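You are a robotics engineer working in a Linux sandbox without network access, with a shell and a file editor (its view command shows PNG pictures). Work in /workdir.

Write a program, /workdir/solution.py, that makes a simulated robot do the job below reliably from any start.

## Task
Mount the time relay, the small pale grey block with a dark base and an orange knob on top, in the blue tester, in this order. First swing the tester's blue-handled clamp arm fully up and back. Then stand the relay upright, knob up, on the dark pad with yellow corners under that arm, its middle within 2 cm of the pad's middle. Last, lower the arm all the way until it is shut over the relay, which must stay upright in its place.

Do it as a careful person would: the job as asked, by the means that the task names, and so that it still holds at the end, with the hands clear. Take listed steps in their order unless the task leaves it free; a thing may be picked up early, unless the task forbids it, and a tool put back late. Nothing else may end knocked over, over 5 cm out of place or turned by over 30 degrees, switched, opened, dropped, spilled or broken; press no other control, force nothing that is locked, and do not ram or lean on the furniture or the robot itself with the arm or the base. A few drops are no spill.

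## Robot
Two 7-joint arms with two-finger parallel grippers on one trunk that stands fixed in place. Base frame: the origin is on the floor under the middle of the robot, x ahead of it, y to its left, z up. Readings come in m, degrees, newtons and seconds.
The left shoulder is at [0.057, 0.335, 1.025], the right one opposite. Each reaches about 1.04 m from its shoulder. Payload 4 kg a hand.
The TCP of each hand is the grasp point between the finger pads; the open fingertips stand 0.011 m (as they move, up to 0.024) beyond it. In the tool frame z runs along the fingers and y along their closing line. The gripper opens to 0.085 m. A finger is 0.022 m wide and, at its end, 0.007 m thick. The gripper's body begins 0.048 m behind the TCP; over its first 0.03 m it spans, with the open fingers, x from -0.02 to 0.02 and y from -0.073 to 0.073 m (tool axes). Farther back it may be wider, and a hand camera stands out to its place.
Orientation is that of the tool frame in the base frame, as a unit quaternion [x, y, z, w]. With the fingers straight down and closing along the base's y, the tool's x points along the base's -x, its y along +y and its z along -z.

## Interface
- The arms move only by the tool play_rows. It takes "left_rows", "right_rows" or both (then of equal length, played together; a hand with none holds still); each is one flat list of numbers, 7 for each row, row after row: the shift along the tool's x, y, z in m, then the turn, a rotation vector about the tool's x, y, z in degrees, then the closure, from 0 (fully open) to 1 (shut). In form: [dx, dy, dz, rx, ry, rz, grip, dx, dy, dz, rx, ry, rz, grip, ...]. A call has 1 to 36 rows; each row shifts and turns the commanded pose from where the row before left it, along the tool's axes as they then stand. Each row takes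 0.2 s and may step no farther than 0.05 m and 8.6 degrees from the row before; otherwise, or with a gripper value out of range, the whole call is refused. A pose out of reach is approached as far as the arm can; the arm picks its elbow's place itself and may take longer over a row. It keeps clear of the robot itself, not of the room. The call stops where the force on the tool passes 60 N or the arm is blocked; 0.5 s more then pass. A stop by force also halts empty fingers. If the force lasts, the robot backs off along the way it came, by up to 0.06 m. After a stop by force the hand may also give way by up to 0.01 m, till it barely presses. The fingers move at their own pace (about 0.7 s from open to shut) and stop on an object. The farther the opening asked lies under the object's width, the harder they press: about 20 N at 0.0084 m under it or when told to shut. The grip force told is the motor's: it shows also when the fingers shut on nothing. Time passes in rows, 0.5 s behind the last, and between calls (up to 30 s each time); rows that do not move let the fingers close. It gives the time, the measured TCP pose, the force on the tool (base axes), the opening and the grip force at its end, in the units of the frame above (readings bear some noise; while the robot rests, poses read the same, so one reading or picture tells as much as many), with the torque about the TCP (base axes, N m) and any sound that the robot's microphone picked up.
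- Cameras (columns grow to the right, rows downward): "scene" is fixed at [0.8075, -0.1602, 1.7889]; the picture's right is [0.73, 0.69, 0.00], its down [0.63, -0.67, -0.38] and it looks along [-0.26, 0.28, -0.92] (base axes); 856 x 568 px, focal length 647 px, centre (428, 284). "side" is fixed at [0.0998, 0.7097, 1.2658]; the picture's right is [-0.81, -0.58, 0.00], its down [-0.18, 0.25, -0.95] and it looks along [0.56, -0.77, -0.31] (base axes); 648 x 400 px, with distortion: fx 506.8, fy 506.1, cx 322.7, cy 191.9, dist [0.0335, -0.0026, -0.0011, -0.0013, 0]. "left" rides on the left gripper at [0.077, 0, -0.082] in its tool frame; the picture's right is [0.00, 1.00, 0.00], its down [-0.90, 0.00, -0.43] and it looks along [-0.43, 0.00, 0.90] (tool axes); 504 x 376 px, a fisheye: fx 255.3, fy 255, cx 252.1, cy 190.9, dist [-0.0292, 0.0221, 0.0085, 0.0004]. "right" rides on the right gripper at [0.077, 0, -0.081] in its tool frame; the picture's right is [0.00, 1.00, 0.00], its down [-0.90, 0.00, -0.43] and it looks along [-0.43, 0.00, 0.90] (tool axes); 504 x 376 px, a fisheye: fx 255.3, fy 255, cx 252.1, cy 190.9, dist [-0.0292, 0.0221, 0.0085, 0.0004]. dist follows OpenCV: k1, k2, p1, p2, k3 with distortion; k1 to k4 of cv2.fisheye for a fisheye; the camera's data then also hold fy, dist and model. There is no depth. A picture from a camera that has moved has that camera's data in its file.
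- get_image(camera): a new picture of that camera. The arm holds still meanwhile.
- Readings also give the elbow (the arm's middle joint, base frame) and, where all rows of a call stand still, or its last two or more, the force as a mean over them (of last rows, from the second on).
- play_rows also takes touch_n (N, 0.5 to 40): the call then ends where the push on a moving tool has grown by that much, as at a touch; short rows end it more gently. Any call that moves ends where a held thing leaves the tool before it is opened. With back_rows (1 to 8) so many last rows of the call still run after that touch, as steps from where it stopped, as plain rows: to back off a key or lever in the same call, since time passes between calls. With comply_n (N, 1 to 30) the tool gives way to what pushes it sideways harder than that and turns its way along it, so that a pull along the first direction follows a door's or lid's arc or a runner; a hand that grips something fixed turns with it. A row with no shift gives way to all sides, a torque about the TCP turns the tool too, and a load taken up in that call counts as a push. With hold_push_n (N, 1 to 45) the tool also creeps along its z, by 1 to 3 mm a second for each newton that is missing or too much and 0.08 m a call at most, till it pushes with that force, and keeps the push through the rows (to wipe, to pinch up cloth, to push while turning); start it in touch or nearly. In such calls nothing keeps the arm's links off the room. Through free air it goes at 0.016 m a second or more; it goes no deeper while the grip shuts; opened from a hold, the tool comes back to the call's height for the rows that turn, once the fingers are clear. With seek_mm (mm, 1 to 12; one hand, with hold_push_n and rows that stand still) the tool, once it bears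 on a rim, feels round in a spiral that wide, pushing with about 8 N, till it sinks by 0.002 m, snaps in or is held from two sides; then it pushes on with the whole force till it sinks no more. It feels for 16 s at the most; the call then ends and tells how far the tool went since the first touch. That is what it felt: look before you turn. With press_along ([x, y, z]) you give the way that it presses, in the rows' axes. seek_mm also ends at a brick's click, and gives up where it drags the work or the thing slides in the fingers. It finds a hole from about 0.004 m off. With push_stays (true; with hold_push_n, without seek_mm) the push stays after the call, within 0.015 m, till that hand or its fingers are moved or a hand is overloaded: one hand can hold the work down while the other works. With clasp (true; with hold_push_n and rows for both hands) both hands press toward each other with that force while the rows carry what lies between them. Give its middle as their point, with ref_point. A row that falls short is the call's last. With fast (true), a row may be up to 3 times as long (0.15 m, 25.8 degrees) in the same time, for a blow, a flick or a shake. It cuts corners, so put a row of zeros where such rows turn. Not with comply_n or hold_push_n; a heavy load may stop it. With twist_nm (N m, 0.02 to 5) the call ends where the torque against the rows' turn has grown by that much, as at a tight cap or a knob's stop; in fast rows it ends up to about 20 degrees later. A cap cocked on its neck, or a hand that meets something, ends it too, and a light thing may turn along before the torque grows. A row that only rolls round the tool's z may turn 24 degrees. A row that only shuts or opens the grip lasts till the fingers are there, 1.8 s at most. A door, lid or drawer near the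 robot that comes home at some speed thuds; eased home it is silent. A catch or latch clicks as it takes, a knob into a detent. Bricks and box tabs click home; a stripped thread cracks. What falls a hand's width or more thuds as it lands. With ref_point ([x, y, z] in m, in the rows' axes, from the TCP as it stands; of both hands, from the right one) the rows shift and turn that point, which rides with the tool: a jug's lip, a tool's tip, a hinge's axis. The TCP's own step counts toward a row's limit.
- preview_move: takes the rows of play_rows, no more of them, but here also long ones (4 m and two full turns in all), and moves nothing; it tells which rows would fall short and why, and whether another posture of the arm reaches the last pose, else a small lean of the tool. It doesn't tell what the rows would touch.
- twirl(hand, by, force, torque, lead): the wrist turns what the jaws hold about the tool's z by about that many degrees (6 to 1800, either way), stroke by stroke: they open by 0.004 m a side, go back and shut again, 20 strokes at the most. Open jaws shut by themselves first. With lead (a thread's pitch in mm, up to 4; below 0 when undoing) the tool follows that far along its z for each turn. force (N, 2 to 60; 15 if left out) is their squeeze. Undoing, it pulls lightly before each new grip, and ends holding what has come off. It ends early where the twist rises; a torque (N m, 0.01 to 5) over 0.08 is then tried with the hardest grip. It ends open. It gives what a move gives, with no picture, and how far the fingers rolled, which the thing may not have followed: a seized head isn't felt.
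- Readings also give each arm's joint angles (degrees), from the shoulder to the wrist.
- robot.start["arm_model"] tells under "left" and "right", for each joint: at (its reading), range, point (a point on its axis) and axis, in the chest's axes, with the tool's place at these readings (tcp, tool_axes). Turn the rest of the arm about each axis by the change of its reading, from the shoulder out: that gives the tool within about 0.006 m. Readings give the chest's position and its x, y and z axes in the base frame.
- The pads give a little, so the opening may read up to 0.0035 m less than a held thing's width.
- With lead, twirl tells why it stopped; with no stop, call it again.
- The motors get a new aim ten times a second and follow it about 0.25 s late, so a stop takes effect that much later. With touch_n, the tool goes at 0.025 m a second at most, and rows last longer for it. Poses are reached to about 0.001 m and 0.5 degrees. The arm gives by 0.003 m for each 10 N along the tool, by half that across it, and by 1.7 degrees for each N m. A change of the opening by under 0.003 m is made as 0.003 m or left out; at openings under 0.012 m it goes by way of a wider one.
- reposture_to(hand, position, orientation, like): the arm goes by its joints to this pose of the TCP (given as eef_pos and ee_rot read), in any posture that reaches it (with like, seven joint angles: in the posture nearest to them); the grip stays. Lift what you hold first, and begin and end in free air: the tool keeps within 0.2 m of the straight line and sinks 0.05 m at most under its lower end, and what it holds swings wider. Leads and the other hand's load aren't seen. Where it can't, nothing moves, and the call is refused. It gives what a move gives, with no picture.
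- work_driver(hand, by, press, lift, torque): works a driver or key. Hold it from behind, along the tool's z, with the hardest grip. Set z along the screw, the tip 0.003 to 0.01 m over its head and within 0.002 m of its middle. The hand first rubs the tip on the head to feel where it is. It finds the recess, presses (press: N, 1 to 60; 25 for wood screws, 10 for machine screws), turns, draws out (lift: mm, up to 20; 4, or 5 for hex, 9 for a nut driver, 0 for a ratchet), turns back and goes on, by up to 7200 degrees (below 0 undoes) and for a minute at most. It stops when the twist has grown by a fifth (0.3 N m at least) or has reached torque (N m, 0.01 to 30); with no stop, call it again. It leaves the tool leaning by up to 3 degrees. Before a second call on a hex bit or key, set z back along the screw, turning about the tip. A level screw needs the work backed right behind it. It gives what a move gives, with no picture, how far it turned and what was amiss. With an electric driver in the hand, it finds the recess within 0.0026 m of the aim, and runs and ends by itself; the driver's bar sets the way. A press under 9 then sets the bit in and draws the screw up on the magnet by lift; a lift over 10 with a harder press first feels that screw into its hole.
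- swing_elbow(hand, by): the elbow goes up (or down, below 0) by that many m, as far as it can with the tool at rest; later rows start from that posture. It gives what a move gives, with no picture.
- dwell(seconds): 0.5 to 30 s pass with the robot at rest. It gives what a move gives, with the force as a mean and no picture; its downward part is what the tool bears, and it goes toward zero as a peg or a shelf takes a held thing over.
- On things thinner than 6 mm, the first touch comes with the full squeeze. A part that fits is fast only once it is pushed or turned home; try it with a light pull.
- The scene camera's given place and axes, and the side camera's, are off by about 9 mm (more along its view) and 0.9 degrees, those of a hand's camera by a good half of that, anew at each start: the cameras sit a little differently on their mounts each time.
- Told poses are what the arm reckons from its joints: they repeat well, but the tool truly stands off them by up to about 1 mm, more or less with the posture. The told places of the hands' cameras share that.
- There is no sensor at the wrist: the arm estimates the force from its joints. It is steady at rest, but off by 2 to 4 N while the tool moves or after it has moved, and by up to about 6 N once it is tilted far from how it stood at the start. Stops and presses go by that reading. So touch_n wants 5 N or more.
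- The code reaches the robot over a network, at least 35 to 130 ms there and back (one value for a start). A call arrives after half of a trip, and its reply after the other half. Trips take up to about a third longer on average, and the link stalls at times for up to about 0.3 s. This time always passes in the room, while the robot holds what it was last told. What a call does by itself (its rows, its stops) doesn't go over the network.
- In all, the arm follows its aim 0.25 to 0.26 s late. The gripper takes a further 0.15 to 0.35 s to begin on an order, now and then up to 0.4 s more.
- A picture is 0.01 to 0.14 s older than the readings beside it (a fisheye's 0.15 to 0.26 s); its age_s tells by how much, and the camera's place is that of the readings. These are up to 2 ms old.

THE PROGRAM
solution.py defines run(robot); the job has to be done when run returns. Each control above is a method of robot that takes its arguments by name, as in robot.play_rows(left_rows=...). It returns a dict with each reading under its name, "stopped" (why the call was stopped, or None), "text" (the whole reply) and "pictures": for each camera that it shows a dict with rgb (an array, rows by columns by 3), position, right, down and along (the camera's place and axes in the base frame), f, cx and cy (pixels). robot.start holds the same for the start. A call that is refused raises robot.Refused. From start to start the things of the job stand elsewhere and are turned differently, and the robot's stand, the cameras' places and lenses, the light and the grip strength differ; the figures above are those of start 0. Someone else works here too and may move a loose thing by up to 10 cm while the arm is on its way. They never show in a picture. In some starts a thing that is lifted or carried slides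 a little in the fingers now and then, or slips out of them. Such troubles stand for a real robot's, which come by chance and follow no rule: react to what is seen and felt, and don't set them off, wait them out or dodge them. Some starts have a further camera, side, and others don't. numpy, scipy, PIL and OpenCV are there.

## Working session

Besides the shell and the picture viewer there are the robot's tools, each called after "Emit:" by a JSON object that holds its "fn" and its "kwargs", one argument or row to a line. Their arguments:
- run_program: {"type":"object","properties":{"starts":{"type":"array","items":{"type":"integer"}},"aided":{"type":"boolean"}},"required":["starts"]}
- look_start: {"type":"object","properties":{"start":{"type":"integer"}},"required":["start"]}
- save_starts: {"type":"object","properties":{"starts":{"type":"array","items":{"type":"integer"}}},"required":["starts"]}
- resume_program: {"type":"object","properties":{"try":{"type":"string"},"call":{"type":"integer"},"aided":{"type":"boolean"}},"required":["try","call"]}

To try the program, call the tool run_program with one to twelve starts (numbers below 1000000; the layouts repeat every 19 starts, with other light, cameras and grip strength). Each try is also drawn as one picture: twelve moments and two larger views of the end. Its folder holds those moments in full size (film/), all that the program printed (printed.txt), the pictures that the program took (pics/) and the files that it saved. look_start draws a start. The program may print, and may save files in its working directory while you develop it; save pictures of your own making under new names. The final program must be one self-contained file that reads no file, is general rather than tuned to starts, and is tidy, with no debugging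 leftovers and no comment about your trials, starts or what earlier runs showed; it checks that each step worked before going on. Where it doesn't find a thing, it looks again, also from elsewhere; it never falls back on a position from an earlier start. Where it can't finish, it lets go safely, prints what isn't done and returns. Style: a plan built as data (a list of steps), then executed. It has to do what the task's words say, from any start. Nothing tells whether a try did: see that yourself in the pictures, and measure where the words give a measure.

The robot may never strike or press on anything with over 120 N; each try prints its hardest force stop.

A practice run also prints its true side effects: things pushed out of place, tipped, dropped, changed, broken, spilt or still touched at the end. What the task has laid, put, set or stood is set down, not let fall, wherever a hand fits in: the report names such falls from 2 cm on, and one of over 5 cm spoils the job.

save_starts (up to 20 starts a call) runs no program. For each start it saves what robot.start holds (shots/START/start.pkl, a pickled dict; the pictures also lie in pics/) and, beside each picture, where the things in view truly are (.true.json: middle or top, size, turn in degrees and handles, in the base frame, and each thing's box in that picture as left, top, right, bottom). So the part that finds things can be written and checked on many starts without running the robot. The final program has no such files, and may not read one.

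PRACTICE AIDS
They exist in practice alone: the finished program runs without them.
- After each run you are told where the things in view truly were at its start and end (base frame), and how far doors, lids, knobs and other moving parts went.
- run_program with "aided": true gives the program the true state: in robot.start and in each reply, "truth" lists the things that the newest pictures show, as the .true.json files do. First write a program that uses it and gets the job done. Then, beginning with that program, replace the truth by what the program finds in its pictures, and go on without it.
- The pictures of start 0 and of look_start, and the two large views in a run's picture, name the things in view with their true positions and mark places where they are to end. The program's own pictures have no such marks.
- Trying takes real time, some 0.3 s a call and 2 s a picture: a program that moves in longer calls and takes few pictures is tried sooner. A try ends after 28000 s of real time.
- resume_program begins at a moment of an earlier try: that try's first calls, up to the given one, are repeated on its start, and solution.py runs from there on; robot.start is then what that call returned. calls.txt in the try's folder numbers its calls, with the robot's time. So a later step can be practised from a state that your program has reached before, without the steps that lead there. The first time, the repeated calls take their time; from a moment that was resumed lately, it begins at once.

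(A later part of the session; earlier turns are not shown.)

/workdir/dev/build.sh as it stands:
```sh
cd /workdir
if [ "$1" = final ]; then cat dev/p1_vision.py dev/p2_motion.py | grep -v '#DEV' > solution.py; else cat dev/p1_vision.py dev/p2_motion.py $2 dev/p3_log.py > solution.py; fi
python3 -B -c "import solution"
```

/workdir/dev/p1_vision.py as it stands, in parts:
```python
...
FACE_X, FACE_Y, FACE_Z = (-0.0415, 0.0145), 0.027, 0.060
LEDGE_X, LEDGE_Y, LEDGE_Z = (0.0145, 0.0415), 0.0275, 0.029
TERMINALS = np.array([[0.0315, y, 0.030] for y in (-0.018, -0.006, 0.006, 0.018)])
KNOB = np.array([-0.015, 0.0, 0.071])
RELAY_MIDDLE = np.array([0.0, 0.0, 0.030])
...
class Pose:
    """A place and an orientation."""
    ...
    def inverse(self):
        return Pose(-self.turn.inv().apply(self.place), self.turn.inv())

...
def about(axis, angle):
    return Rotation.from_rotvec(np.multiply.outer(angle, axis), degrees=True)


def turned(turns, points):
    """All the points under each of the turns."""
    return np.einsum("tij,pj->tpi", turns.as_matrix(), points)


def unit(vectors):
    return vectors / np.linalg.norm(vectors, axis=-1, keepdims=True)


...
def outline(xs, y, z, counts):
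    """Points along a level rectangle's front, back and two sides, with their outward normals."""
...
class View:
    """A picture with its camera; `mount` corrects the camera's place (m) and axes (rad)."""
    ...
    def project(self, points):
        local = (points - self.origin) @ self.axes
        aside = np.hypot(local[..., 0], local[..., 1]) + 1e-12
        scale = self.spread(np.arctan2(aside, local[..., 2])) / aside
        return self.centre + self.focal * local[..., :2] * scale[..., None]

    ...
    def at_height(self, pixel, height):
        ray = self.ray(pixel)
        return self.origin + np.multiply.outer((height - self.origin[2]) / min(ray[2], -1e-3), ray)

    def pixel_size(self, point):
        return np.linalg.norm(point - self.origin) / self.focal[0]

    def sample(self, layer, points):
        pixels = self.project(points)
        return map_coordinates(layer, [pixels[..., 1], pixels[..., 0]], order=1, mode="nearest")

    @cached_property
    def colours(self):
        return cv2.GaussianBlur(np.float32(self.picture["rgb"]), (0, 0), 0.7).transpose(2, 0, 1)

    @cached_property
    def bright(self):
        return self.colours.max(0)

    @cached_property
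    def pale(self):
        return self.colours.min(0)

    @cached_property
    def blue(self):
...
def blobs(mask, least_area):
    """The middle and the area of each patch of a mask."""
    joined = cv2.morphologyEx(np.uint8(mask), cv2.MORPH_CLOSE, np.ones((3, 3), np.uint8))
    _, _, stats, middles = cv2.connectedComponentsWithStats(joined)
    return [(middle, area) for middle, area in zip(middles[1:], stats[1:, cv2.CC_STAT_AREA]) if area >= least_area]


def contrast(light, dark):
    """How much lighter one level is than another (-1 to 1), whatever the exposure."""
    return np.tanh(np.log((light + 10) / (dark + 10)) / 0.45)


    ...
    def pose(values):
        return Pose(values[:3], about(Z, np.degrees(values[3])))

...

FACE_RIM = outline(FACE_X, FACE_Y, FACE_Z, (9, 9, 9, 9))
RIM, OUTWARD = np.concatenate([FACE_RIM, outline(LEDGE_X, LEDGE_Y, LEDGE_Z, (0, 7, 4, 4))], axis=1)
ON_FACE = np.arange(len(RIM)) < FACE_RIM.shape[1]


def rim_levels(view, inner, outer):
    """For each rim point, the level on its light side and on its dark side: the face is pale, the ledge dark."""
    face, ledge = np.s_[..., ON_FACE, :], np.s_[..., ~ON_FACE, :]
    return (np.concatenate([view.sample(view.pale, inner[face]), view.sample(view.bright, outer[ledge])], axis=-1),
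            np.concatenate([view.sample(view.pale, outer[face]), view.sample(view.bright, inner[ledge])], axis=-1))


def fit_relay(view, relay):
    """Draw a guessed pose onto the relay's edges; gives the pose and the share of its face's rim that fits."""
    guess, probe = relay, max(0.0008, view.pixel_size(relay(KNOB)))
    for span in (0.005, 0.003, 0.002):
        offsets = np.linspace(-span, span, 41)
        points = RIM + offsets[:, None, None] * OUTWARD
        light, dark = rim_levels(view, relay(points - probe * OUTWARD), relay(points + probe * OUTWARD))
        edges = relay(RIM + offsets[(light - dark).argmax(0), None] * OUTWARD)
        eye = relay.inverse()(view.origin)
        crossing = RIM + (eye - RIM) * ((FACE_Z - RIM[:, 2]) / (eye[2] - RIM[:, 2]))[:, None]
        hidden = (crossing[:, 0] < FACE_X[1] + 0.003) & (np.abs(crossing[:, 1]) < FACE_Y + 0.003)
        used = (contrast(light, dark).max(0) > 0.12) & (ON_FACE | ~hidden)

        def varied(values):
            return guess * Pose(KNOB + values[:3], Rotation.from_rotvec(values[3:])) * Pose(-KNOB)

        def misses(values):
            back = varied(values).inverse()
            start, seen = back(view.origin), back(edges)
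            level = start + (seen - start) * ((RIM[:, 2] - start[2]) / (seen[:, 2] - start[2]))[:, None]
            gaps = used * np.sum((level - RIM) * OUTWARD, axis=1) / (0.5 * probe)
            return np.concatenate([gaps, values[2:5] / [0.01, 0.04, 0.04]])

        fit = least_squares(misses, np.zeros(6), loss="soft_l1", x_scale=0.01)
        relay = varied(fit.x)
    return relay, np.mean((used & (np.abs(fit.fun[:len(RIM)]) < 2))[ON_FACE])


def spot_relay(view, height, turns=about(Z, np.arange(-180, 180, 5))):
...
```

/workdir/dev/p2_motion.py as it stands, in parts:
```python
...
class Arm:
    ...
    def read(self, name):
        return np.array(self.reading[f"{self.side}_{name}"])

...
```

View /tmp/v.png

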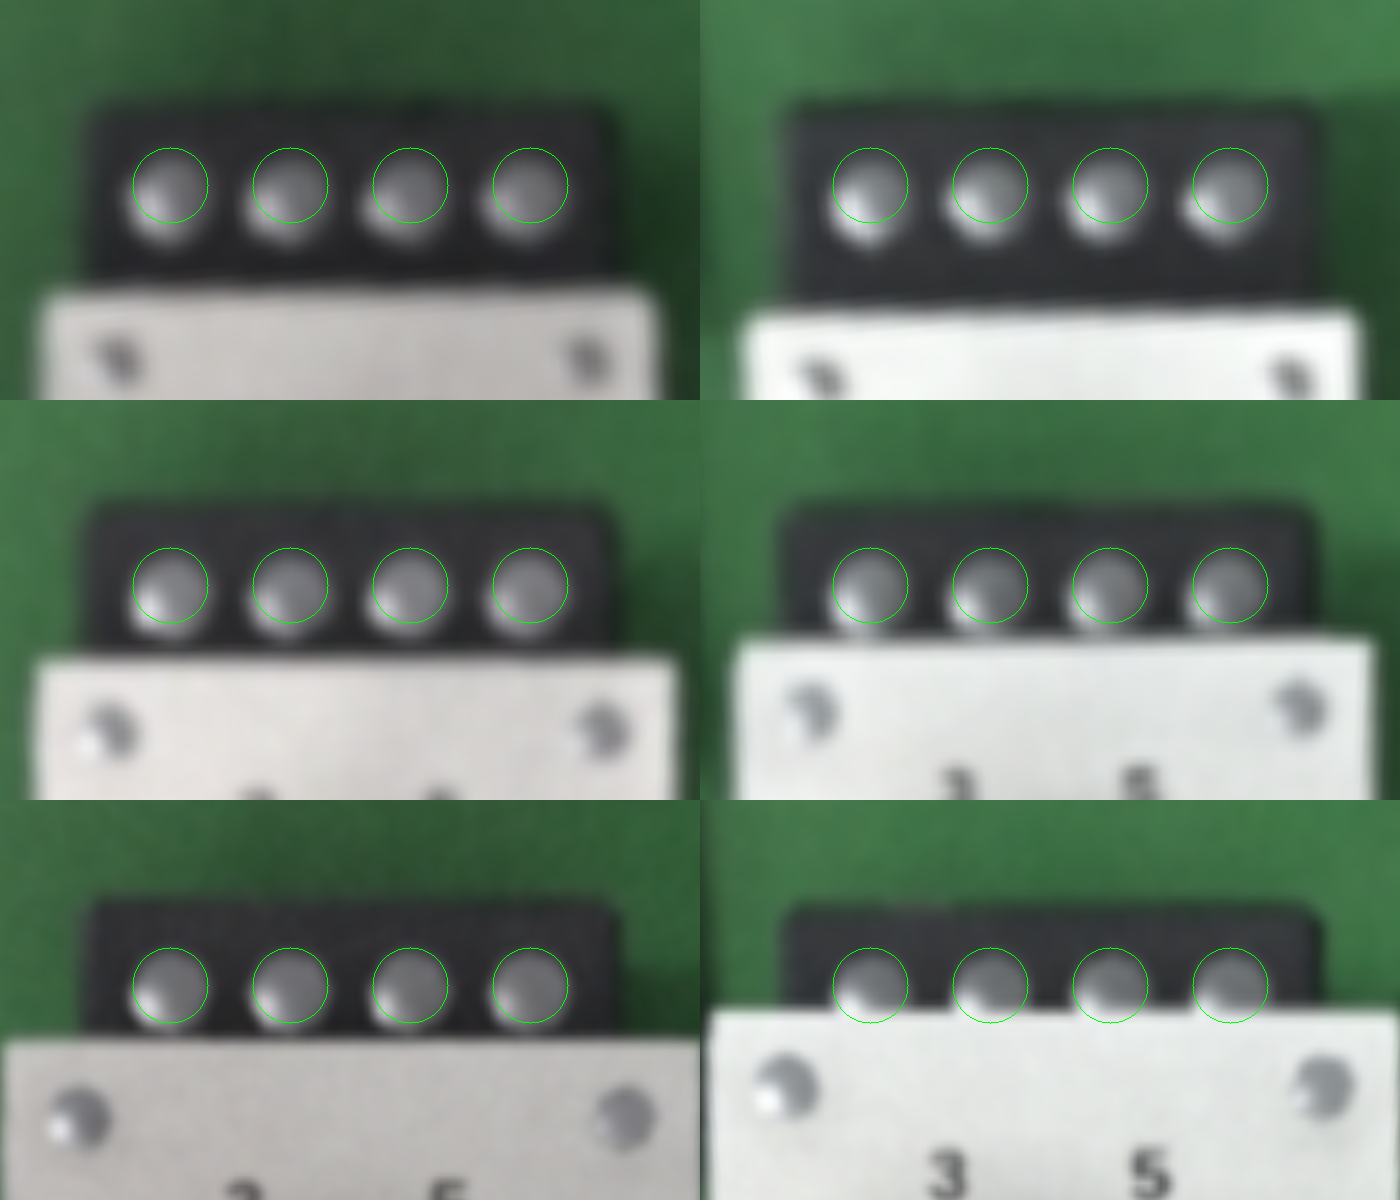

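```bash
cd /workdir; python3 - <<'EOF'
s=open('dev/p1_vision.py').read()
a=s.index("FACE_RIM = outline(")
s=s[:a]+'''FACE_RIM = outline(FACE_X, FACE_Y, FACE_Z, (9, 9, 9, 9))
LEDGE_RIM = outline(LEDGE_X, LEDGE_Y, LEDGE_Z, (0, 7, 4, 4))
TERMINAL_RIMS = np.array([(terminal + TERMINAL_RADIUS * normal, normal) for terminal in TERMINALS
                          for normal in about(Z, np.array([-60, -20, 20, 60])).apply(X)]).transpose(1, 0, 2)


def fit_relay(view, relay):
    """Draw a guessed pose onto the rims of the face and the terminals; also gives the share of the face's that fits."""
    rim, outward = np.concatenate([FACE_RIM, TERMINAL_RIMS], axis=1)
    on_face = rim[:, 2] > LEDGE_Z + 0.01
    guess, probe = relay, max(0.0008, view.pixel_size(relay(KNOB)))
    for span in (0.005, 0.003, 0.002):
        offsets = np.linspace(-span, span, 41)
        light, dark = (view.sample(view.pale, relay(rim + (offsets + side)[:, None, None] * outward))
                       for side in (-probe, probe))
        edges = relay(rim + offsets[(light - dark).argmax(0), None] * outward)
        eye = relay.inverse()(view.origin)
        crossing = rim + (eye - rim) * ((FACE_Z - rim[:, 2]) / (eye[2] - rim[:, 2]))[:, None]
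        hidden = (crossing[:, 0] < FACE_X[1] + 0.001) & (np.abs(crossing[:, 1]) < FACE_Y + 0.001)
        used = (contrast(light, dark).max(0) > 0.12) & (on_face | ~hidden)

        def varied(values):
            return guess * Pose(KNOB + values[:3], Rotation.from_rotvec(values[3:])) * Pose(-KNOB)

        def misses(values):
            back = varied(values).inverse()
            start, seen = back(view.origin), back(edges)
            level = start + (seen - start) * ((rim[:, 2] - start[2]) / (seen[:, 2] - start[2]))[:, None]
            gaps = used * np.sum((level - rim) * outward, axis=1) / (0.5 * probe)
            return np.concatenate([gaps, values[2:5] / [0.01, 0.04, 0.04]])

        fit = least_squares(misses, np.zeros(6), loss="soft_l1", x_scale=0.01)
        relay = varied(fit.x)
    return relay, np.mean((used & (np.abs(fit.fun[:len(rim)]) < 2))[on_face])


def spot_relay(view, height, turns=about(Z, np.arange(-180, 180, 5))):
    """The relay's pose, given about how high its underside is and how it may be turned. None if not seen."""
    (face, from_face), (ledge, from_ledge) = FACE_RIM, LEDGE_RIM
    screws = np.tile(TERMINALS, (2, 1))
    light = turned(turns, np.vstack([face - 0.003 * from_face, ledge + 0.003 * from_ledge, screws]) - KNOB)
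    dark = turned(turns, np.vstack([face + 0.003 * from_face, ledge - 0.003 * from_ledge, screws + 0.007 * X]) - KNOB)
    nudges = np.array(list(product((-0.003, 0, 0.003), (-0.003, 0, 0.003), [0])))
    best, best_share = None, 0.6
    for middle, area in blobs(view.orange, 20):
        knobs = view.at_height(middle, height + KNOB[2] + np.linspace(-0.016, 0.016, 5))
        if not 0.013 < np.sqrt(area) * view.pixel_size(knobs[2]) < 0.032:
            continue
        knobs = (knobs[:, None] + nudges).reshape(-1, 1, 1, 3)
        scores = contrast(view.sample(view.grey, knobs + light), view.sample(view.grey, knobs + dark)).mean(-1)
        k, t = np.unravel_index(scores.argmax(), scores.shape)
        if scores[k, t] > 0.22:
            relay, share = fit_relay(view, Pose(knobs[k, 0, 0], turns[t]) * Pose(-KNOB))
            if share > best_share:
                best, best_share = relay, share
                best.score = (round(float(scores[k, t]), 2), round(float(share), 2))  #DEV
    return best
'''
s=s.replace("TERMINALS = np.array([[0.0315, y, 0.030] for y in (-0.018, -0.006, 0.006, 0.018)])","TERMINALS = np.array([[0.031, y, 0.030] for y in (-0.018, -0.006, 0.006, 0.018)])\nTERMINAL_RADIUS = 0.0039")
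s=s.replace('''    @cached_property
    def blue(self):''','''    @cached_property
    def grey(self):
        return (self.bright + self.pale) / 2

    @cached_property
    def blue(self):''')
import shutil; shutil.copy('dev/p1_vision.py','dev/p1_old.py')
open('dev/p1_vision.py','w').write(s)
EOF
cat > dev/t_rel.py <<'EOF'
import sys,pickle,re,numpy as np,glob,importlib
sys.path.insert(0,'/workdir/dev'); sys.dont_write_bytecode=True
V=importlib.import_module(sys.argv[1]); globals().update(vars(V))
def mount_of(run):
    l=[x for x in open(run+'/log.txt') if '> adjust' in x][-1]
    return np.array(eval(re.findall(r'\[[^\]]*\]',l)[1]))
for run in sys.argv[2:]:
    S=pickle.load(open(run+'/shots.pkl','rb')); m=mount_of(run)
    for i,s in enumerate(S):
        cam,p=list(s['pictures'].items())[0]
        if 'relay' not in s['tag'] or cam in('scene','side') or 'grey time relay' not in s['truth']: continue
        t=s['truth']['grey time relay']; c=np.array(t['centre']); v=View(p,m)
        R=about(Z,t['yaw']+90)
        if s['tag'] in('carry_relay','set_relay_down'): r=spot_relay(v,c[2]-0.03,R*about(Y,np.arange(-30,31,5)))
        elif s['tag']=='find_relay': r=spot_relay(v,0.795)
        else: r=spot_relay(v,c[2]-0.03,R*about(Z,np.arange(-40,41,5)))
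        if r is None: print(run[5:],i,s['tag'],None); continue
        print(run[5:],i,s['tag'].ljust(15),np.round((r(RELAY_MIDDLE)-c)*1e3,1),f"dyaw {r.yaw-t['yaw']-90:.1f} tilt {r.tilt:.1f} true {t['tilt']}",np.round(r.turn.as_euler('ZYX',degrees=True)[1:],1),r.score)
EOF
python3 dev/t_rel.py p1_old runs/010_start1 runs/010_start3; echo; python3 dev/t_rel.py p1_vision runs/010_start1 runs/010_start3
```

```text
010_start1 7 find_relay      [-0.6 -4.6  4.4] dyaw -0.2 tilt 0.2 true 0 [-0.2  0. ] (0.63, 0.97)
010_start1 8 find_relay      [-0.6  0.2  4.5] dyaw -0.1 tilt 1.4 true 0 [ 1.3 -0.5] (1.02, 1.0)
010_start1 9 grip_relay      [-1.2  0.3  3.1] dyaw -0.3 tilt 1.0 true 0 [ 0.9 -0.1] (1.0, 0.97)
010_start1 10 grip_relay      [-0.7  0.3  1.2] dyaw 0.2 tilt 1.1 true 0 [ 0.9 -0.5] (0.93, 0.97)
010_start1 11 carry_relay     [-0.5 -0.4  0.8] dyaw 0.0 tilt 0.9 true 0 [0.9 0.2] (0.84, 0.83)
010_start1 12 find_relay      [-2.2 -1.4  4.3] dyaw 0.7 tilt 1.5 true 0 [ 1.3 -0.6] (0.78, 0.83)
010_start1 13 find_relay      [-0.4 -0.5  4.4] dyaw 0.3 tilt 1.3 true 0 [ 1.2 -0.5] (0.95, 1.0)
010_start1 14 grip_relay      [-1.1 -0.3  4.1] dyaw 0.5 tilt 1.3 true 0 [ 1.3 -0.1] (1.0, 1.0)
010_start1 15 grip_relay      [-0.3 -0.5  1.3] dyaw 0.6 tilt 0.7 true 0 [ 0.6 -0.3] (0.93, 0.97)
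010_start1 16 carry_relay     [-0.4 -0.   1. ] dyaw -0.2 tilt 0.8 true 0 [ 0.7 -0.4] (0.93, 0.94)
010_start1 17 carry_relay     [1.2 0.7 1.8] dyaw 0.9 tilt 5.6 true 1 [-5.4  1.4] (0.72, 0.97)
010_start1 18 set_relay_down  [0.4 0.  0.4] dyaw -0.1 tilt 4.9 true 5 [ 4.8 -1.1] (0.69, 0.75)
010_start1 19 check_relay     [-2.9 -1.8  7.9] dyaw -0.7 tilt 3.4 true 0 [ 0.6 -3.3] (0.95, 0.83)
010_start1 21 check_relay     [ 1.6 -0.3  5.6] dyaw 0.1 tilt 5.3 true 0 [-5.3 -0.1] (1.01, 1.0)
010_start3 7 find_relay None
010_start3 9 find_relay      [ 1.3 -2.5  3.6] dyaw 0.1 tilt 1.4 true 0 [ 1.1 -0.8] (1.01, 1.0)
010_start3 10 grip_relay      [ 0.9 -2.6  2.1] dyaw 0.1 tilt 0.8 true 0 [ 0.8 -0.1] (1.01, 1.0)
010_start3 11 grip_relay      [ 1.1 -2.9 -0. ] dyaw 0.3 tilt 0.6 true 0 [ 0.6 -0.3] (0.88, 0.92)
010_start3 12 carry_relay     [ 1.2 -3.4  0.3] dyaw 0.4 tilt 0.7 true 0 [ 0.7 -0. ] (0.86, 0.92)
010_start3 13 carry_relay     [ 4.2 -2.6  1.6] dyaw 0.8 tilt 6.4 true 1 [-6.4  0.7] (0.74, 0.97)
010_start3 14 set_relay_down  [ 1.3 -2.5 -0.9] dyaw 0.0 tilt 6.6 true 6 [ 6.6 -0.7] (0.74, 0.72)
010_start3 15 check_relay     [ 1.  -1.8  4.1] dyaw 0.4 tilt 0.6 true 0 [0.5 0.3] (0.98, 0.94)
010_start3 17 check_relay     [ 2.7 -2.7  4.2] dyaw 0.4 tilt 4.4 true 0 [-4.4 -0. ] (1.04, 1.0)

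010_start1 7 find_relay      [-4.  -9.4  5.6] dyaw -0.5 tilt 6.6 true 0 [ 6.1 -2.5] (0.54, 0.67)
010_start1 8 find_relay      [-0.9  0.5  4.7] dyaw 0.0 tilt 1.8 true 0 [ 1.8 -0.1] (0.85, 1.0)
010_start1 9 grip_relay      [-1.   0.4  3.1] dyaw -0.1 tilt 0.7 true 0 [ 0.7 -0.1] (0.83, 0.97)
010_start1 10 grip_relay      [-2.9  2.8  1.8] dyaw 1.5 tilt 7.3 true 0 [5.7 4.6] (0.75, 0.75)
010_start1 11 carry_relay     [-0.3 -0.5  0.7] dyaw 0.1 tilt 0.6 true 0 [ 0.6 -0.1] (0.69, 0.86)
010_start1 12 find_relay      [-4.5  0.6  5.6] dyaw 1.9 tilt 5.6 true 0 [4.  3.9] (0.65, 0.67)
010_start1 13 find_relay      [-0.7 -0.3  4.2] dyaw 0.3 tilt 1.6 true 0 [1.6 0. ] (0.84, 1.0)
010_start1 14 grip_relay      [-0.9 -0.5  4.1] dyaw 0.6 tilt 1.1 true 0 [ 1.  -0.4] (0.82, 1.0)
010_start1 15 grip_relay      [-0.2 -0.4  1.2] dyaw 0.6 tilt 0.4 true 0 [ 0.4 -0.1] (0.75, 1.0)
010_start1 16 carry_relay     [-0.3  0.1  1. ] dyaw -0.3 tilt 0.5 true 0 [ 0.4 -0.1] (0.76, 0.94)
010_start1 17 carry_relay     [-0.6  0.   0.5] dyaw 0.5 tilt 0.5 true 1 [-0.5 -0.1] (0.6, 0.94)
010_start1 18 set_relay_down  [-2.   1.5 -1.8] dyaw 1.5 tilt 12.8 true 5 [12.7  1.7] (0.59, 0.61)
010_start1 19 check_relay     [-2.  -0.2  6.3] dyaw -0.0 tilt 0.2 true 0 [ 0.2 -0.1] (0.82, 0.78)
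010_start1 21 check_relay     [-1.4 -0.5  5.4] dyaw -0.2 tilt 1.0 true 0 [ 0.9 -0.5] (0.88, 1.0)
010_start3 7 find_relay None
010_start3 9 find_relay      [ 1.3 -2.   3.7] dyaw 0.1 tilt 1.2 true 0 [1.2 0.2] (0.82, 1.0)
010_start3 10 grip_relay      [ 1.  -2.5  2. ] dyaw 0.1 tilt 0.6 true 0 [0.6 0.1] (0.83, 1.0)
010_start3 11 grip_relay      [ 1.3 -2.8  0. ] dyaw 0.3 tilt 0.2 true 0 [ 0.2 -0. ] (0.66, 0.94)
010_start3 12 carry_relay     [ 1.4 -3.5  0.2] dyaw 0.5 tilt 0.3 true 0 [ 0.2 -0.2] (0.65, 0.94)
010_start3 13 carry_relay     [ 1.9 -3.   0.3] dyaw 0.4 tilt 0.6 true 1 [-0.5 -0.4] (0.59, 0.92)
010_start3 14 set_relay_down  [ 1.5 -2.6 -1.2] dyaw -0.0 tilt 6.5 true 6 [ 6.4 -1. ] (0.65, 0.72)
010_start3 15 check_relay     [ 1.2 -2.2  3.6] dyaw 0.2 tilt 0.6 true 0 [ 0.2 -0.6] (0.84, 0.94)
010_start3 17 check_relay     [-0.3 -2.9  3.8] dyaw 0.3 tilt 1.5 true 0 [ 1.4 -0.5] (0.9, 0.97)
```

```bash
cd /workdir; cat > dev/t_draw.py <<'EOF'
import sys,pickle,re,numpy as np,cv2
sys.path.insert(0,'/workdir/dev'); sys.dont_write_bytecode=True
import p1_vision as V; from p1_vision import *
def mount_of(run):
    l=[x for x in open(run+'/log.txt') if '> adjust' in x][-1]
    return np.array(eval(re.findall(r'\[[^\]]*\]',l)[1]))
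rec=[]; f0=V.fit_relay
def f(view,relay):
    r=f0(view,relay); rec.append((relay,r)); return r
V.fit_relay=f
tiles=[]
for arg in sys.argv[1:]:
    run,idx=arg.split(':'); run='runs/'+run
    S=pickle.load(open(run+'/shots.pkl','rb')); m=mount_of(run)
    for i in map(int,idx.split(',')):
        s=S[i]; cam,p=list(s['pictures'].items())[0]
        t=s['truth']['grey time relay']; c=np.array(t['centre']); v=View(p,m); R=about(Z,t['yaw']+90); rec.clear()
        if s['tag'] in('carry_relay','set_relay_down'): r=spot_relay(v,c[2]-0.03,R*about(Y,np.arange(-30,31,5)))
        elif s['tag']=='find_relay': r=spot_relay(v,0.795)
        else: r=spot_relay(v,c[2]-0.03,R*about(Z,np.arange(-40,41,5)))
        mid=v.project(c+[0,0,0.02]); h=0.06/v.pixel_size(c+[0,0,0.03]); k=250/h
        M=np.array([[k,0,250-k*mid[0]],[0,k,250-k*mid[1]]])
        im=cv2.warpAffine(p['rgb'][...,::-1].copy(),M,(500,500),flags=cv2.INTER_CUBIC)
        rim=np.concatenate([FACE_RIM,TERMINAL_RIMS],axis=1)[0]
        for g,(r,sh) in rec:
            for pose,col in((g,(255,0,255)),(r,(0,255,0))):
                for q in v.project(pose(rim)): cv2.circle(im,tuple(np.int32(np.round(M@[*q,1]))),2,col,-1)
            cv2.putText(im,f"{arg.split(':')[0]} {i} share {sh:.2f} tilt {r.tilt:.1f}/{t['tilt']}",(5,20),0,.6,(0,255,255),2)
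        tiles.append(im)
while len(tiles)%3: tiles.append(0*im)
cv2.imwrite('/tmp/v.png',np.vstack([np.hstack(tiles[k:k+3]) for k in range(0,len(tiles),3)]))
EOF
python3 dev/t_draw.py 010_start1:7,10,12,18,19 010_start3:14
```

```text
(no output)
```

View /tmp/v.png

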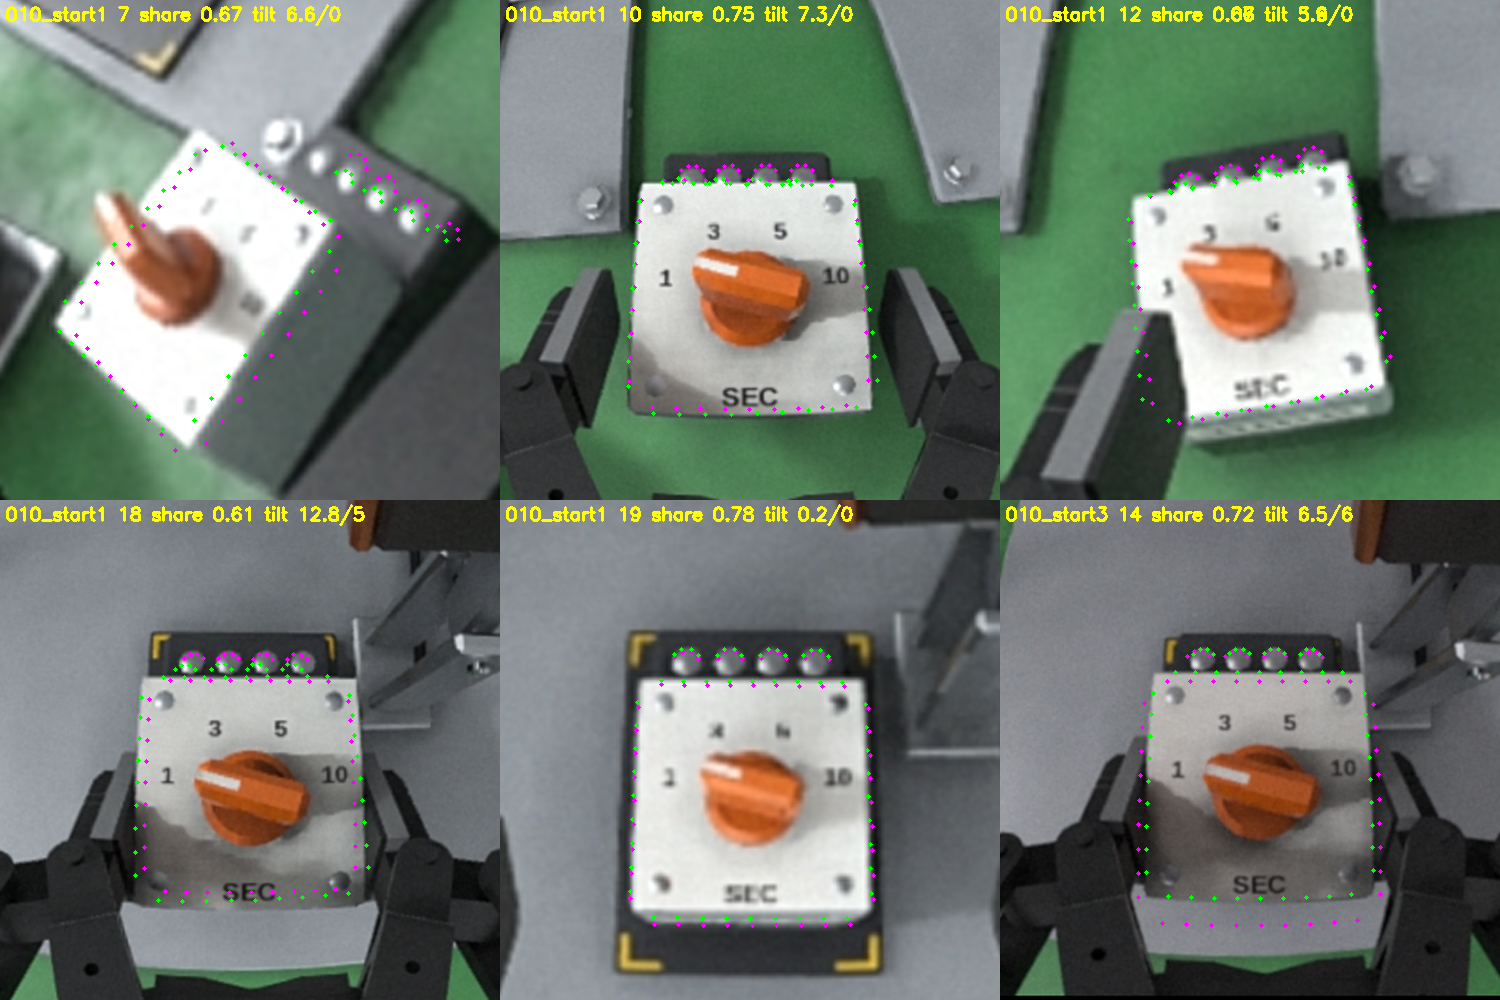

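```bash
cd /workdir; python3 - <<'EOF'
s=open('dev/p1_vision.py').read()
a=s.index("def fit_relay("); b=s.index("def spot_relay(")
s=s[:a]+'''def sight_line(view, relay, points, heights):
    """Where the lines of sight through some points cross the given heights, in the relay's frame."""
    eye, seen = relay.inverse()(view.origin), relay.inverse()(points)
    return eye + (seen - eye) * ((heights - eye[2]) / (seen[..., 2] - eye[2]))[..., None]


def fit_relay(view, relay):
    """Draw a guessed pose onto the rims of the face and the terminals; also gives the share of the face's that fits."""
    rim, outward = np.concatenate([FACE_RIM, TERMINAL_RIMS], axis=1)
    on_face = np.arange(len(rim)) < FACE_RIM.shape[1]
    guess, probe = relay, max(0.0008, view.pixel_size(relay(KNOB)))

    def varied(values):
        return guess * Pose(KNOB + values[:3], Rotation.from_rotvec(values[3:])) * Pose(-KNOB)

    def misses(values):
        gaps = np.sum((sight_line(view, varied(values), edges, rim[:, 2]) - rim) * outward, axis=1)
        return np.concatenate([used * gaps / (0.5 * probe), values[2:5] / [0.01, 0.04, 0.04]])

    values = np.zeros(6)
    for span, with_terminals in ((0.006, False), (0.004, True), (0.002, True), (0.0015, True)):
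        points = rim + np.linspace(-span, span, 41)[:, None, None] * outward
        inner, outer = relay(points - probe * outward), relay(points + probe * outward)
        light, dark = view.sample(view.pale, inner), view.sample(view.pale, outer)
        past_face = sight_line(view, relay, inner, FACE_Z)[..., 0] > FACE_X[1] + probe
        # In shadow the face can be darker than what lies behind it.
        steps = np.where(on_face, np.maximum(light - dark, 0.4 * (dark - light)), with_terminals * past_face * (light - dark))
        steepest = steps.argmax(0), np.arange(len(rim))
        edges, used = relay(points[steepest]), steps[steepest] > 0.06 * (dark[steepest] + 10)
        values = least_squares(misses, values, loss="cauchy" if with_terminals else "soft_l1", x_scale=0.01).x
        relay = varied(values)
    return relay, np.mean((used & (np.abs(misses(values)[:-3]) < 2))[on_face])


'''+s[b:]
open('dev/p1_vision.py','w').write(s)
EOF
python3 dev/t_rel.py p1_vision runs/010_start1 runs/010_start3; cat dev/t_coarse.py
```

```text
010_start1 7 find_relay      [-1.6  3.  -1.5] dyaw 3.4 tilt 3.3 true 0 [3.  1.5] (0.54, 0.83)
010_start1 8 find_relay      [-0.9  0.5  4.8] dyaw 0.0 tilt 1.8 true 0 [ 1.8 -0.2] (0.85, 1.0)
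010_start1 9 grip_relay      [-1.   0.3  2.9] dyaw -0.1 tilt 0.7 true 0 [ 0.7 -0.1] (0.83, 0.97)
010_start1 10 grip_relay      [-2.6 -1.5  1.5] dyaw -0.8 tilt 6.7 true 0 [ 4.2 -5.2] (0.75, 0.86)
010_start1 11 carry_relay     [-0.2 -0.5  0.8] dyaw -0.0 tilt 0.5 true 0 [ 0.5 -0. ] (0.69, 0.83)
010_start1 12 find_relay      [12.4  2.1  6.4] dyaw 0.4 tilt 30.4 true 0 [-30.3   2. ] (0.65, 0.83)
010_start1 13 find_relay      [-0.6 -0.2  4.2] dyaw 0.3 tilt 1.6 true 0 [1.6 0.2] (0.84, 1.0)
010_start1 14 grip_relay      [-0.9 -0.4  4. ] dyaw 0.6 tilt 1.2 true 0 [ 1.1 -0.4] (0.82, 1.0)
010_start1 15 grip_relay      [-0.3 -0.3  1.4] dyaw 0.5 tilt 0.5 true 0 [ 0.5 -0. ] (0.75, 0.97)
010_start1 16 carry_relay     [-0.3  0.1  1.1] dyaw -0.3 tilt 0.5 true 0 [ 0.5 -0.3] (0.76, 0.97)
010_start1 17 carry_relay     [-0.6  0.   0.4] dyaw 0.5 tilt 0.4 true 1 [-0.4 -0.1] (0.6, 0.92)
010_start1 18 set_relay_down  [-6.4  4.2 -2.3] dyaw 5.7 tilt 27.9 true 5 [26.8  8.1] (0.59, 0.78)
010_start1 19 check_relay     [-0.5 -0.3  2.5] dyaw 0.2 tilt 0.9 true 0 [ 0.8 -0.4] (0.82, 1.0)
010_start1 21 check_relay     [-1.6 -0.1  5.5] dyaw 0.1 tilt 1.2 true 0 [1.1 0.4] (0.88, 1.0)
010_start3 7 find_relay None
010_start3 9 find_relay      [ 1.3 -2.1  3.7] dyaw 0.0 tilt 1.2 true 0 [1.2 0.2] (0.82, 1.0)
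010_start3 10 grip_relay      [ 1.  -2.5  2.1] dyaw 0.1 tilt 0.6 true 0 [0.6 0.1] (0.83, 1.0)
010_start3 11 grip_relay      [ 1.3 -2.8  0. ] dyaw 0.2 tilt 0.2 true 0 [0.2 0. ] (0.66, 0.92)
010_start3 12 carry_relay     [ 1.4 -3.4  0.3] dyaw 0.4 tilt 0.3 true 0 [ 0.2 -0.2] (0.65, 0.92)
010_start3 13 carry_relay     [ 1.9 -3.   0.3] dyaw 0.4 tilt 0.6 true 1 [-0.5 -0.4] (0.59, 0.89)
010_start3 14 set_relay_down  [ 1.3 -2.6 -0.5] dyaw -0.0 tilt 6.3 true 6 [ 6.2 -1. ] (0.65, 0.81)
010_start3 15 check_relay     [ 1.3 -2.2  3.4] dyaw 0.2 tilt 0.6 true 0 [ 0.3 -0.6] (0.84, 0.94)
010_start3 17 check_relay     [-0.3 -3.   3.9] dyaw 0.2 tilt 1.4 true 0 [ 1.3 -0.5] (0.9, 1.0)
import sys,pickle,json,glob,time;sys.path.insert(0,'/workdir/dev')
from p1_vision import *
np.set_printoptions(suppress=True,linewidth=150)
for i in map(int,sys.argv[1:]):
    d=pickle.load(open(f'shots/{i}/start.pkl','rb'));T={}
    for f in glob.glob(f'shots/{i}/pics/*.true.json'):
        T.update({t['name']:t for t in json.load(open(f))['things']})
    s=f'{i:3d}'
    for cam in ('scene','left','side'):
        if cam not in d['pictures']: continue
        v=View(d['pictures'][cam]);t0=time.time();t=spot_tester(v);t1=time.time();r=spot_relay(v,.79)
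        if cam=='scene':
            s+=' T '+(f"{np.round((t.place-T['timer tester pad']['top'])*1000)} {t.yaw:.0f} {t.score:.2f}" if t else 'NONE')
            s+=' R '+(f"{np.round((r(RELAY_MIDDLE)-T['grey time relay']['centre'])*1000)} {r.yaw:.0f} {r.score}" if r else 'NONE')+f' {t1-t0:.1f}s'
        else:
            s+=f' | {cam[0]} '+(f"{np.linalg.norm(t.place-T['timer tester pad']['top'])*1000:.0f}/{t.score:.2f}" if t else '-')+' '+(f"{np.linalg.norm(r(RELAY_MIDDLE)-T['grey time relay']['centre'])*1000:.0f}/{r.yaw:.0f}" if r else '-')
    print(s)
```

```bash
cd /workdir; python3 - <<'EOF'
s=open('dev/p1_vision.py').read()
a=s.index("def sight_line(")
s=s[:a]+'''def fit_relay(view, relay, axis):
    """Shift a guessed pose, and turn it about one of its axes, till the rims of the face and the terminals fit.

    Gives the pose and how clearly the face shows there (0 to 1).
    """
    rim, outward = np.concatenate([FACE_RIM, TERMINAL_RIMS], axis=1)
    on_face = np.arange(len(rim)) < FACE_RIM.shape[1]
    middle = rim[on_face].mean(0)
    face = relay * Pose(middle)
    levels = np.linspace(-1, 1, 5)
    shifts = np.array(list(product(levels, repeat=3))) @ [X, Y, 3 * unit(face.place - view.origin)]
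    for scale in 0.003 * 0.72 ** np.arange(8):
        probe = max(scale, 0.0007, view.pixel_size(face.place))
        places, turns = face.place + scale * shifts, face.turn * about(axis, np.degrees(scale / 0.015) * levels)
        steps = contrast(*(view.sample(view.pale, places[:, None, None] + turned(turns, rim + side * outward - middle))
                           for side in (-probe, probe)))
        # In shadow the face can be darker than what lies behind it; from low down it hides the terminals.
        face_fit = np.maximum(steps, -0.6 * steps)[..., on_face]
        eye = turns.inv().apply(view.origin - face.place) + middle
        hidden_to = FACE_X[1] + (FACE_X[1] - eye[:, :1]) * (FACE_Z - LEDGE_Z) / (eye[:, 2:] - FACE_Z)
        terminal_fit = (steps * (rim[:, 0] - 2 * probe > hidden_to))[..., ~on_face]
        scores = face_fit.sum(-1) + terminal_fit.sum(-1)
        p, t = np.unravel_index(scores.argmax(), scores.shape)
        face = Pose(places[p], turns[t])
    return face * Pose(-middle), face_fit[p, t].mean()


def spot_relay(view, height, turn=Rotation.identity(), axis=Z, span=180):
    """The relay's pose, or None. Its underside is near `height`; it is within `span` of `turn`, about its `axis`."""
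    turns = turn * about(axis, np.arange(-span, span + 1, 5))
    (face, from_face), (ledge, from_ledge) = FACE_RIM, LEDGE_RIM
    screws = np.tile(TERMINALS, (2, 1))
    light = turned(turns, np.vstack([face - 0.003 * from_face, ledge + 0.003 * from_ledge, screws]) - KNOB)
    dark = turned(turns, np.vstack([face + 0.003 * from_face, ledge - 0.003 * from_ledge, screws + 0.007 * X]) - KNOB)
    nudges = np.array(list(product((-0.003, 0, 0.003), (-0.003, 0, 0.003), [0])))
    best, best_fit = None, 0.3
    for middle, area in blobs(view.orange, 20):
        knobs = view.at_height(middle, height + KNOB[2] + np.linspace(-0.016, 0.016, 5))
        if not 0.013 < np.sqrt(area) * view.pixel_size(knobs[2]) < 0.032:
            continue
        knobs = (knobs[:, None] + nudges).reshape(-1, 1, 1, 3)
        scores = contrast(view.sample(view.grey, knobs + light), view.sample(view.grey, knobs + dark)).mean(-1)
        k, t = np.unravel_index(scores.argmax(), scores.shape)
        if scores[k, t] > 0.22:
            relay, fit = fit_relay(view, Pose(knobs[k, 0, 0], turns[t]) * Pose(-KNOB), axis)
            if fit > best_fit:
                best, best_fit = relay, fit
                best.score = (round(float(scores[k, t]), 2), round(float(fit), 2))  #DEV
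    return best
'''
open('dev/p1_vision.py','w').write(s)
for f in('dev/t_rel.py','dev/t_draw.py'):
    s=open(f).read()
    s=s.replace("R*about(Y,np.arange(-30,31,5))","R*about(Y,2.5),Y,30").replace("R*about(Z,np.arange(-40,41,5))","R*about(Z,2.5),Z,40")
    s=s.replace("def f(view,relay):\n    r=f0(view,relay)","def f(view,relay,ax):\n    r=f0(view,relay,ax)")
    open(f,'w').write(s)
EOF
time python3 dev/t_rel.py p1_vision runs/010_start1 runs/010_start3
```

```text
010_start1 7 find_relay      [-1.2 -1.8  2.6] dyaw 2.1 tilt 0.0 true 0 [0. 0.] (0.54, 0.66)
010_start1 8 find_relay      [-0.3  0.5  4.9] dyaw 0.0 tilt 0.0 true 0 [0. 0.] (0.85, 0.93)
010_start1 9 grip_relay      [-1.7  0.4  5.6] dyaw 0.4 tilt 0.0 true 0 [0. 0.] (0.81, 0.88)
010_start1 10 grip_relay      [-0.3  0.5  1.2] dyaw 0.4 tilt 0.0 true 0 [0. 0.] (0.75, 0.86)
010_start1 11 carry_relay     [-0.4 -0.7  1.2] dyaw 0.0 tilt 0.5 true 0 [ 0.5 -0. ] (0.73, 0.79)
010_start1 12 find_relay      [-9.3 -3.2 18.8] dyaw 0.2 tilt 0.0 true 0 [0. 0.] (0.65, 0.6)
010_start1 13 find_relay      [-0.2 -0.2  4.8] dyaw 0.9 tilt 0.0 true 0 [0. 0.] (0.84, 0.92)
010_start1 14 grip_relay      [-1.  -0.3  4.7] dyaw 0.8 tilt 0.0 true 0 [0. 0.] (0.79, 0.93)
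010_start1 15 grip_relay      [-0.2 -0.3  1.5] dyaw 0.6 tilt 0.0 true 0 [0. 0.] (0.72, 0.87)
010_start1 16 carry_relay     [-0.3  0.1  1.6] dyaw 0.0 tilt 0.5 true 0 [ 0.5 -0. ] (0.71, 0.82)
010_start1 17 carry_relay     [-0.8 -0.1  1. ] dyaw 0.0 tilt 0.5 true 1 [-0.5  0. ] (0.64, 0.75)
010_start1 18 set_relay_down  [-0.3  0.3  1.5] dyaw 0.0 tilt 5.5 true 5 [5.5 0. ] (0.64, 0.74)
010_start1 19 check_relay     [-3.6 -0.  11.2] dyaw 0.4 tilt 0.0 true 0 [0. 0.] (0.81, 0.92)
010_start1 21 check_relay     [-1.8 -0.2  7.6] dyaw 0.2 tilt 0.0 true 0 [0. 0.] (0.85, 0.93)
010_start3 7 find_relay None
010_start3 9 find_relay      [ 1.5 -2.   5.1] dyaw 0.6 tilt 0.0 true 0 [0. 0.] (0.82, 0.92)
010_start3 10 grip_relay      [ 1.  -2.5  3.2] dyaw -0.1 tilt 0.0 true 0 [0. 0.] (0.79, 0.93)
010_start3 11 grip_relay      [ 1.4 -3.   0. ] dyaw 0.3 tilt 0.0 true 0 [0. 0.] (0.66, 0.83)
010_start3 12 carry_relay     [ 1.4 -3.5  0.6] dyaw 0.0 tilt 0.2 true 0 [ 0.2 -0. ] (0.65, 0.78)
010_start3 13 carry_relay     [ 1.9 -2.9  0.8] dyaw 0.0 tilt 0.5 true 1 [-0.5  0. ] (0.63, 0.78)
010_start3 14 set_relay_down  [ 1.3 -2.2  0.1] dyaw 0.0 tilt 5.5 true 6 [5.5 0. ] (0.62, 0.7)
010_start3 15 check_relay     [ 0.2 -2.2  7.3] dyaw 0.2 tilt 0.0 true 0 [0. 0.] (0.81, 0.89)
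010_start3 17 check_relay     [-0.3 -2.9  5.7] dyaw 0.5 tilt 0.0 true 0 [0. 0.] (0.84, 0.92)
real	0m2.391s
user	0m2.393s
sys	0m0.207s
```

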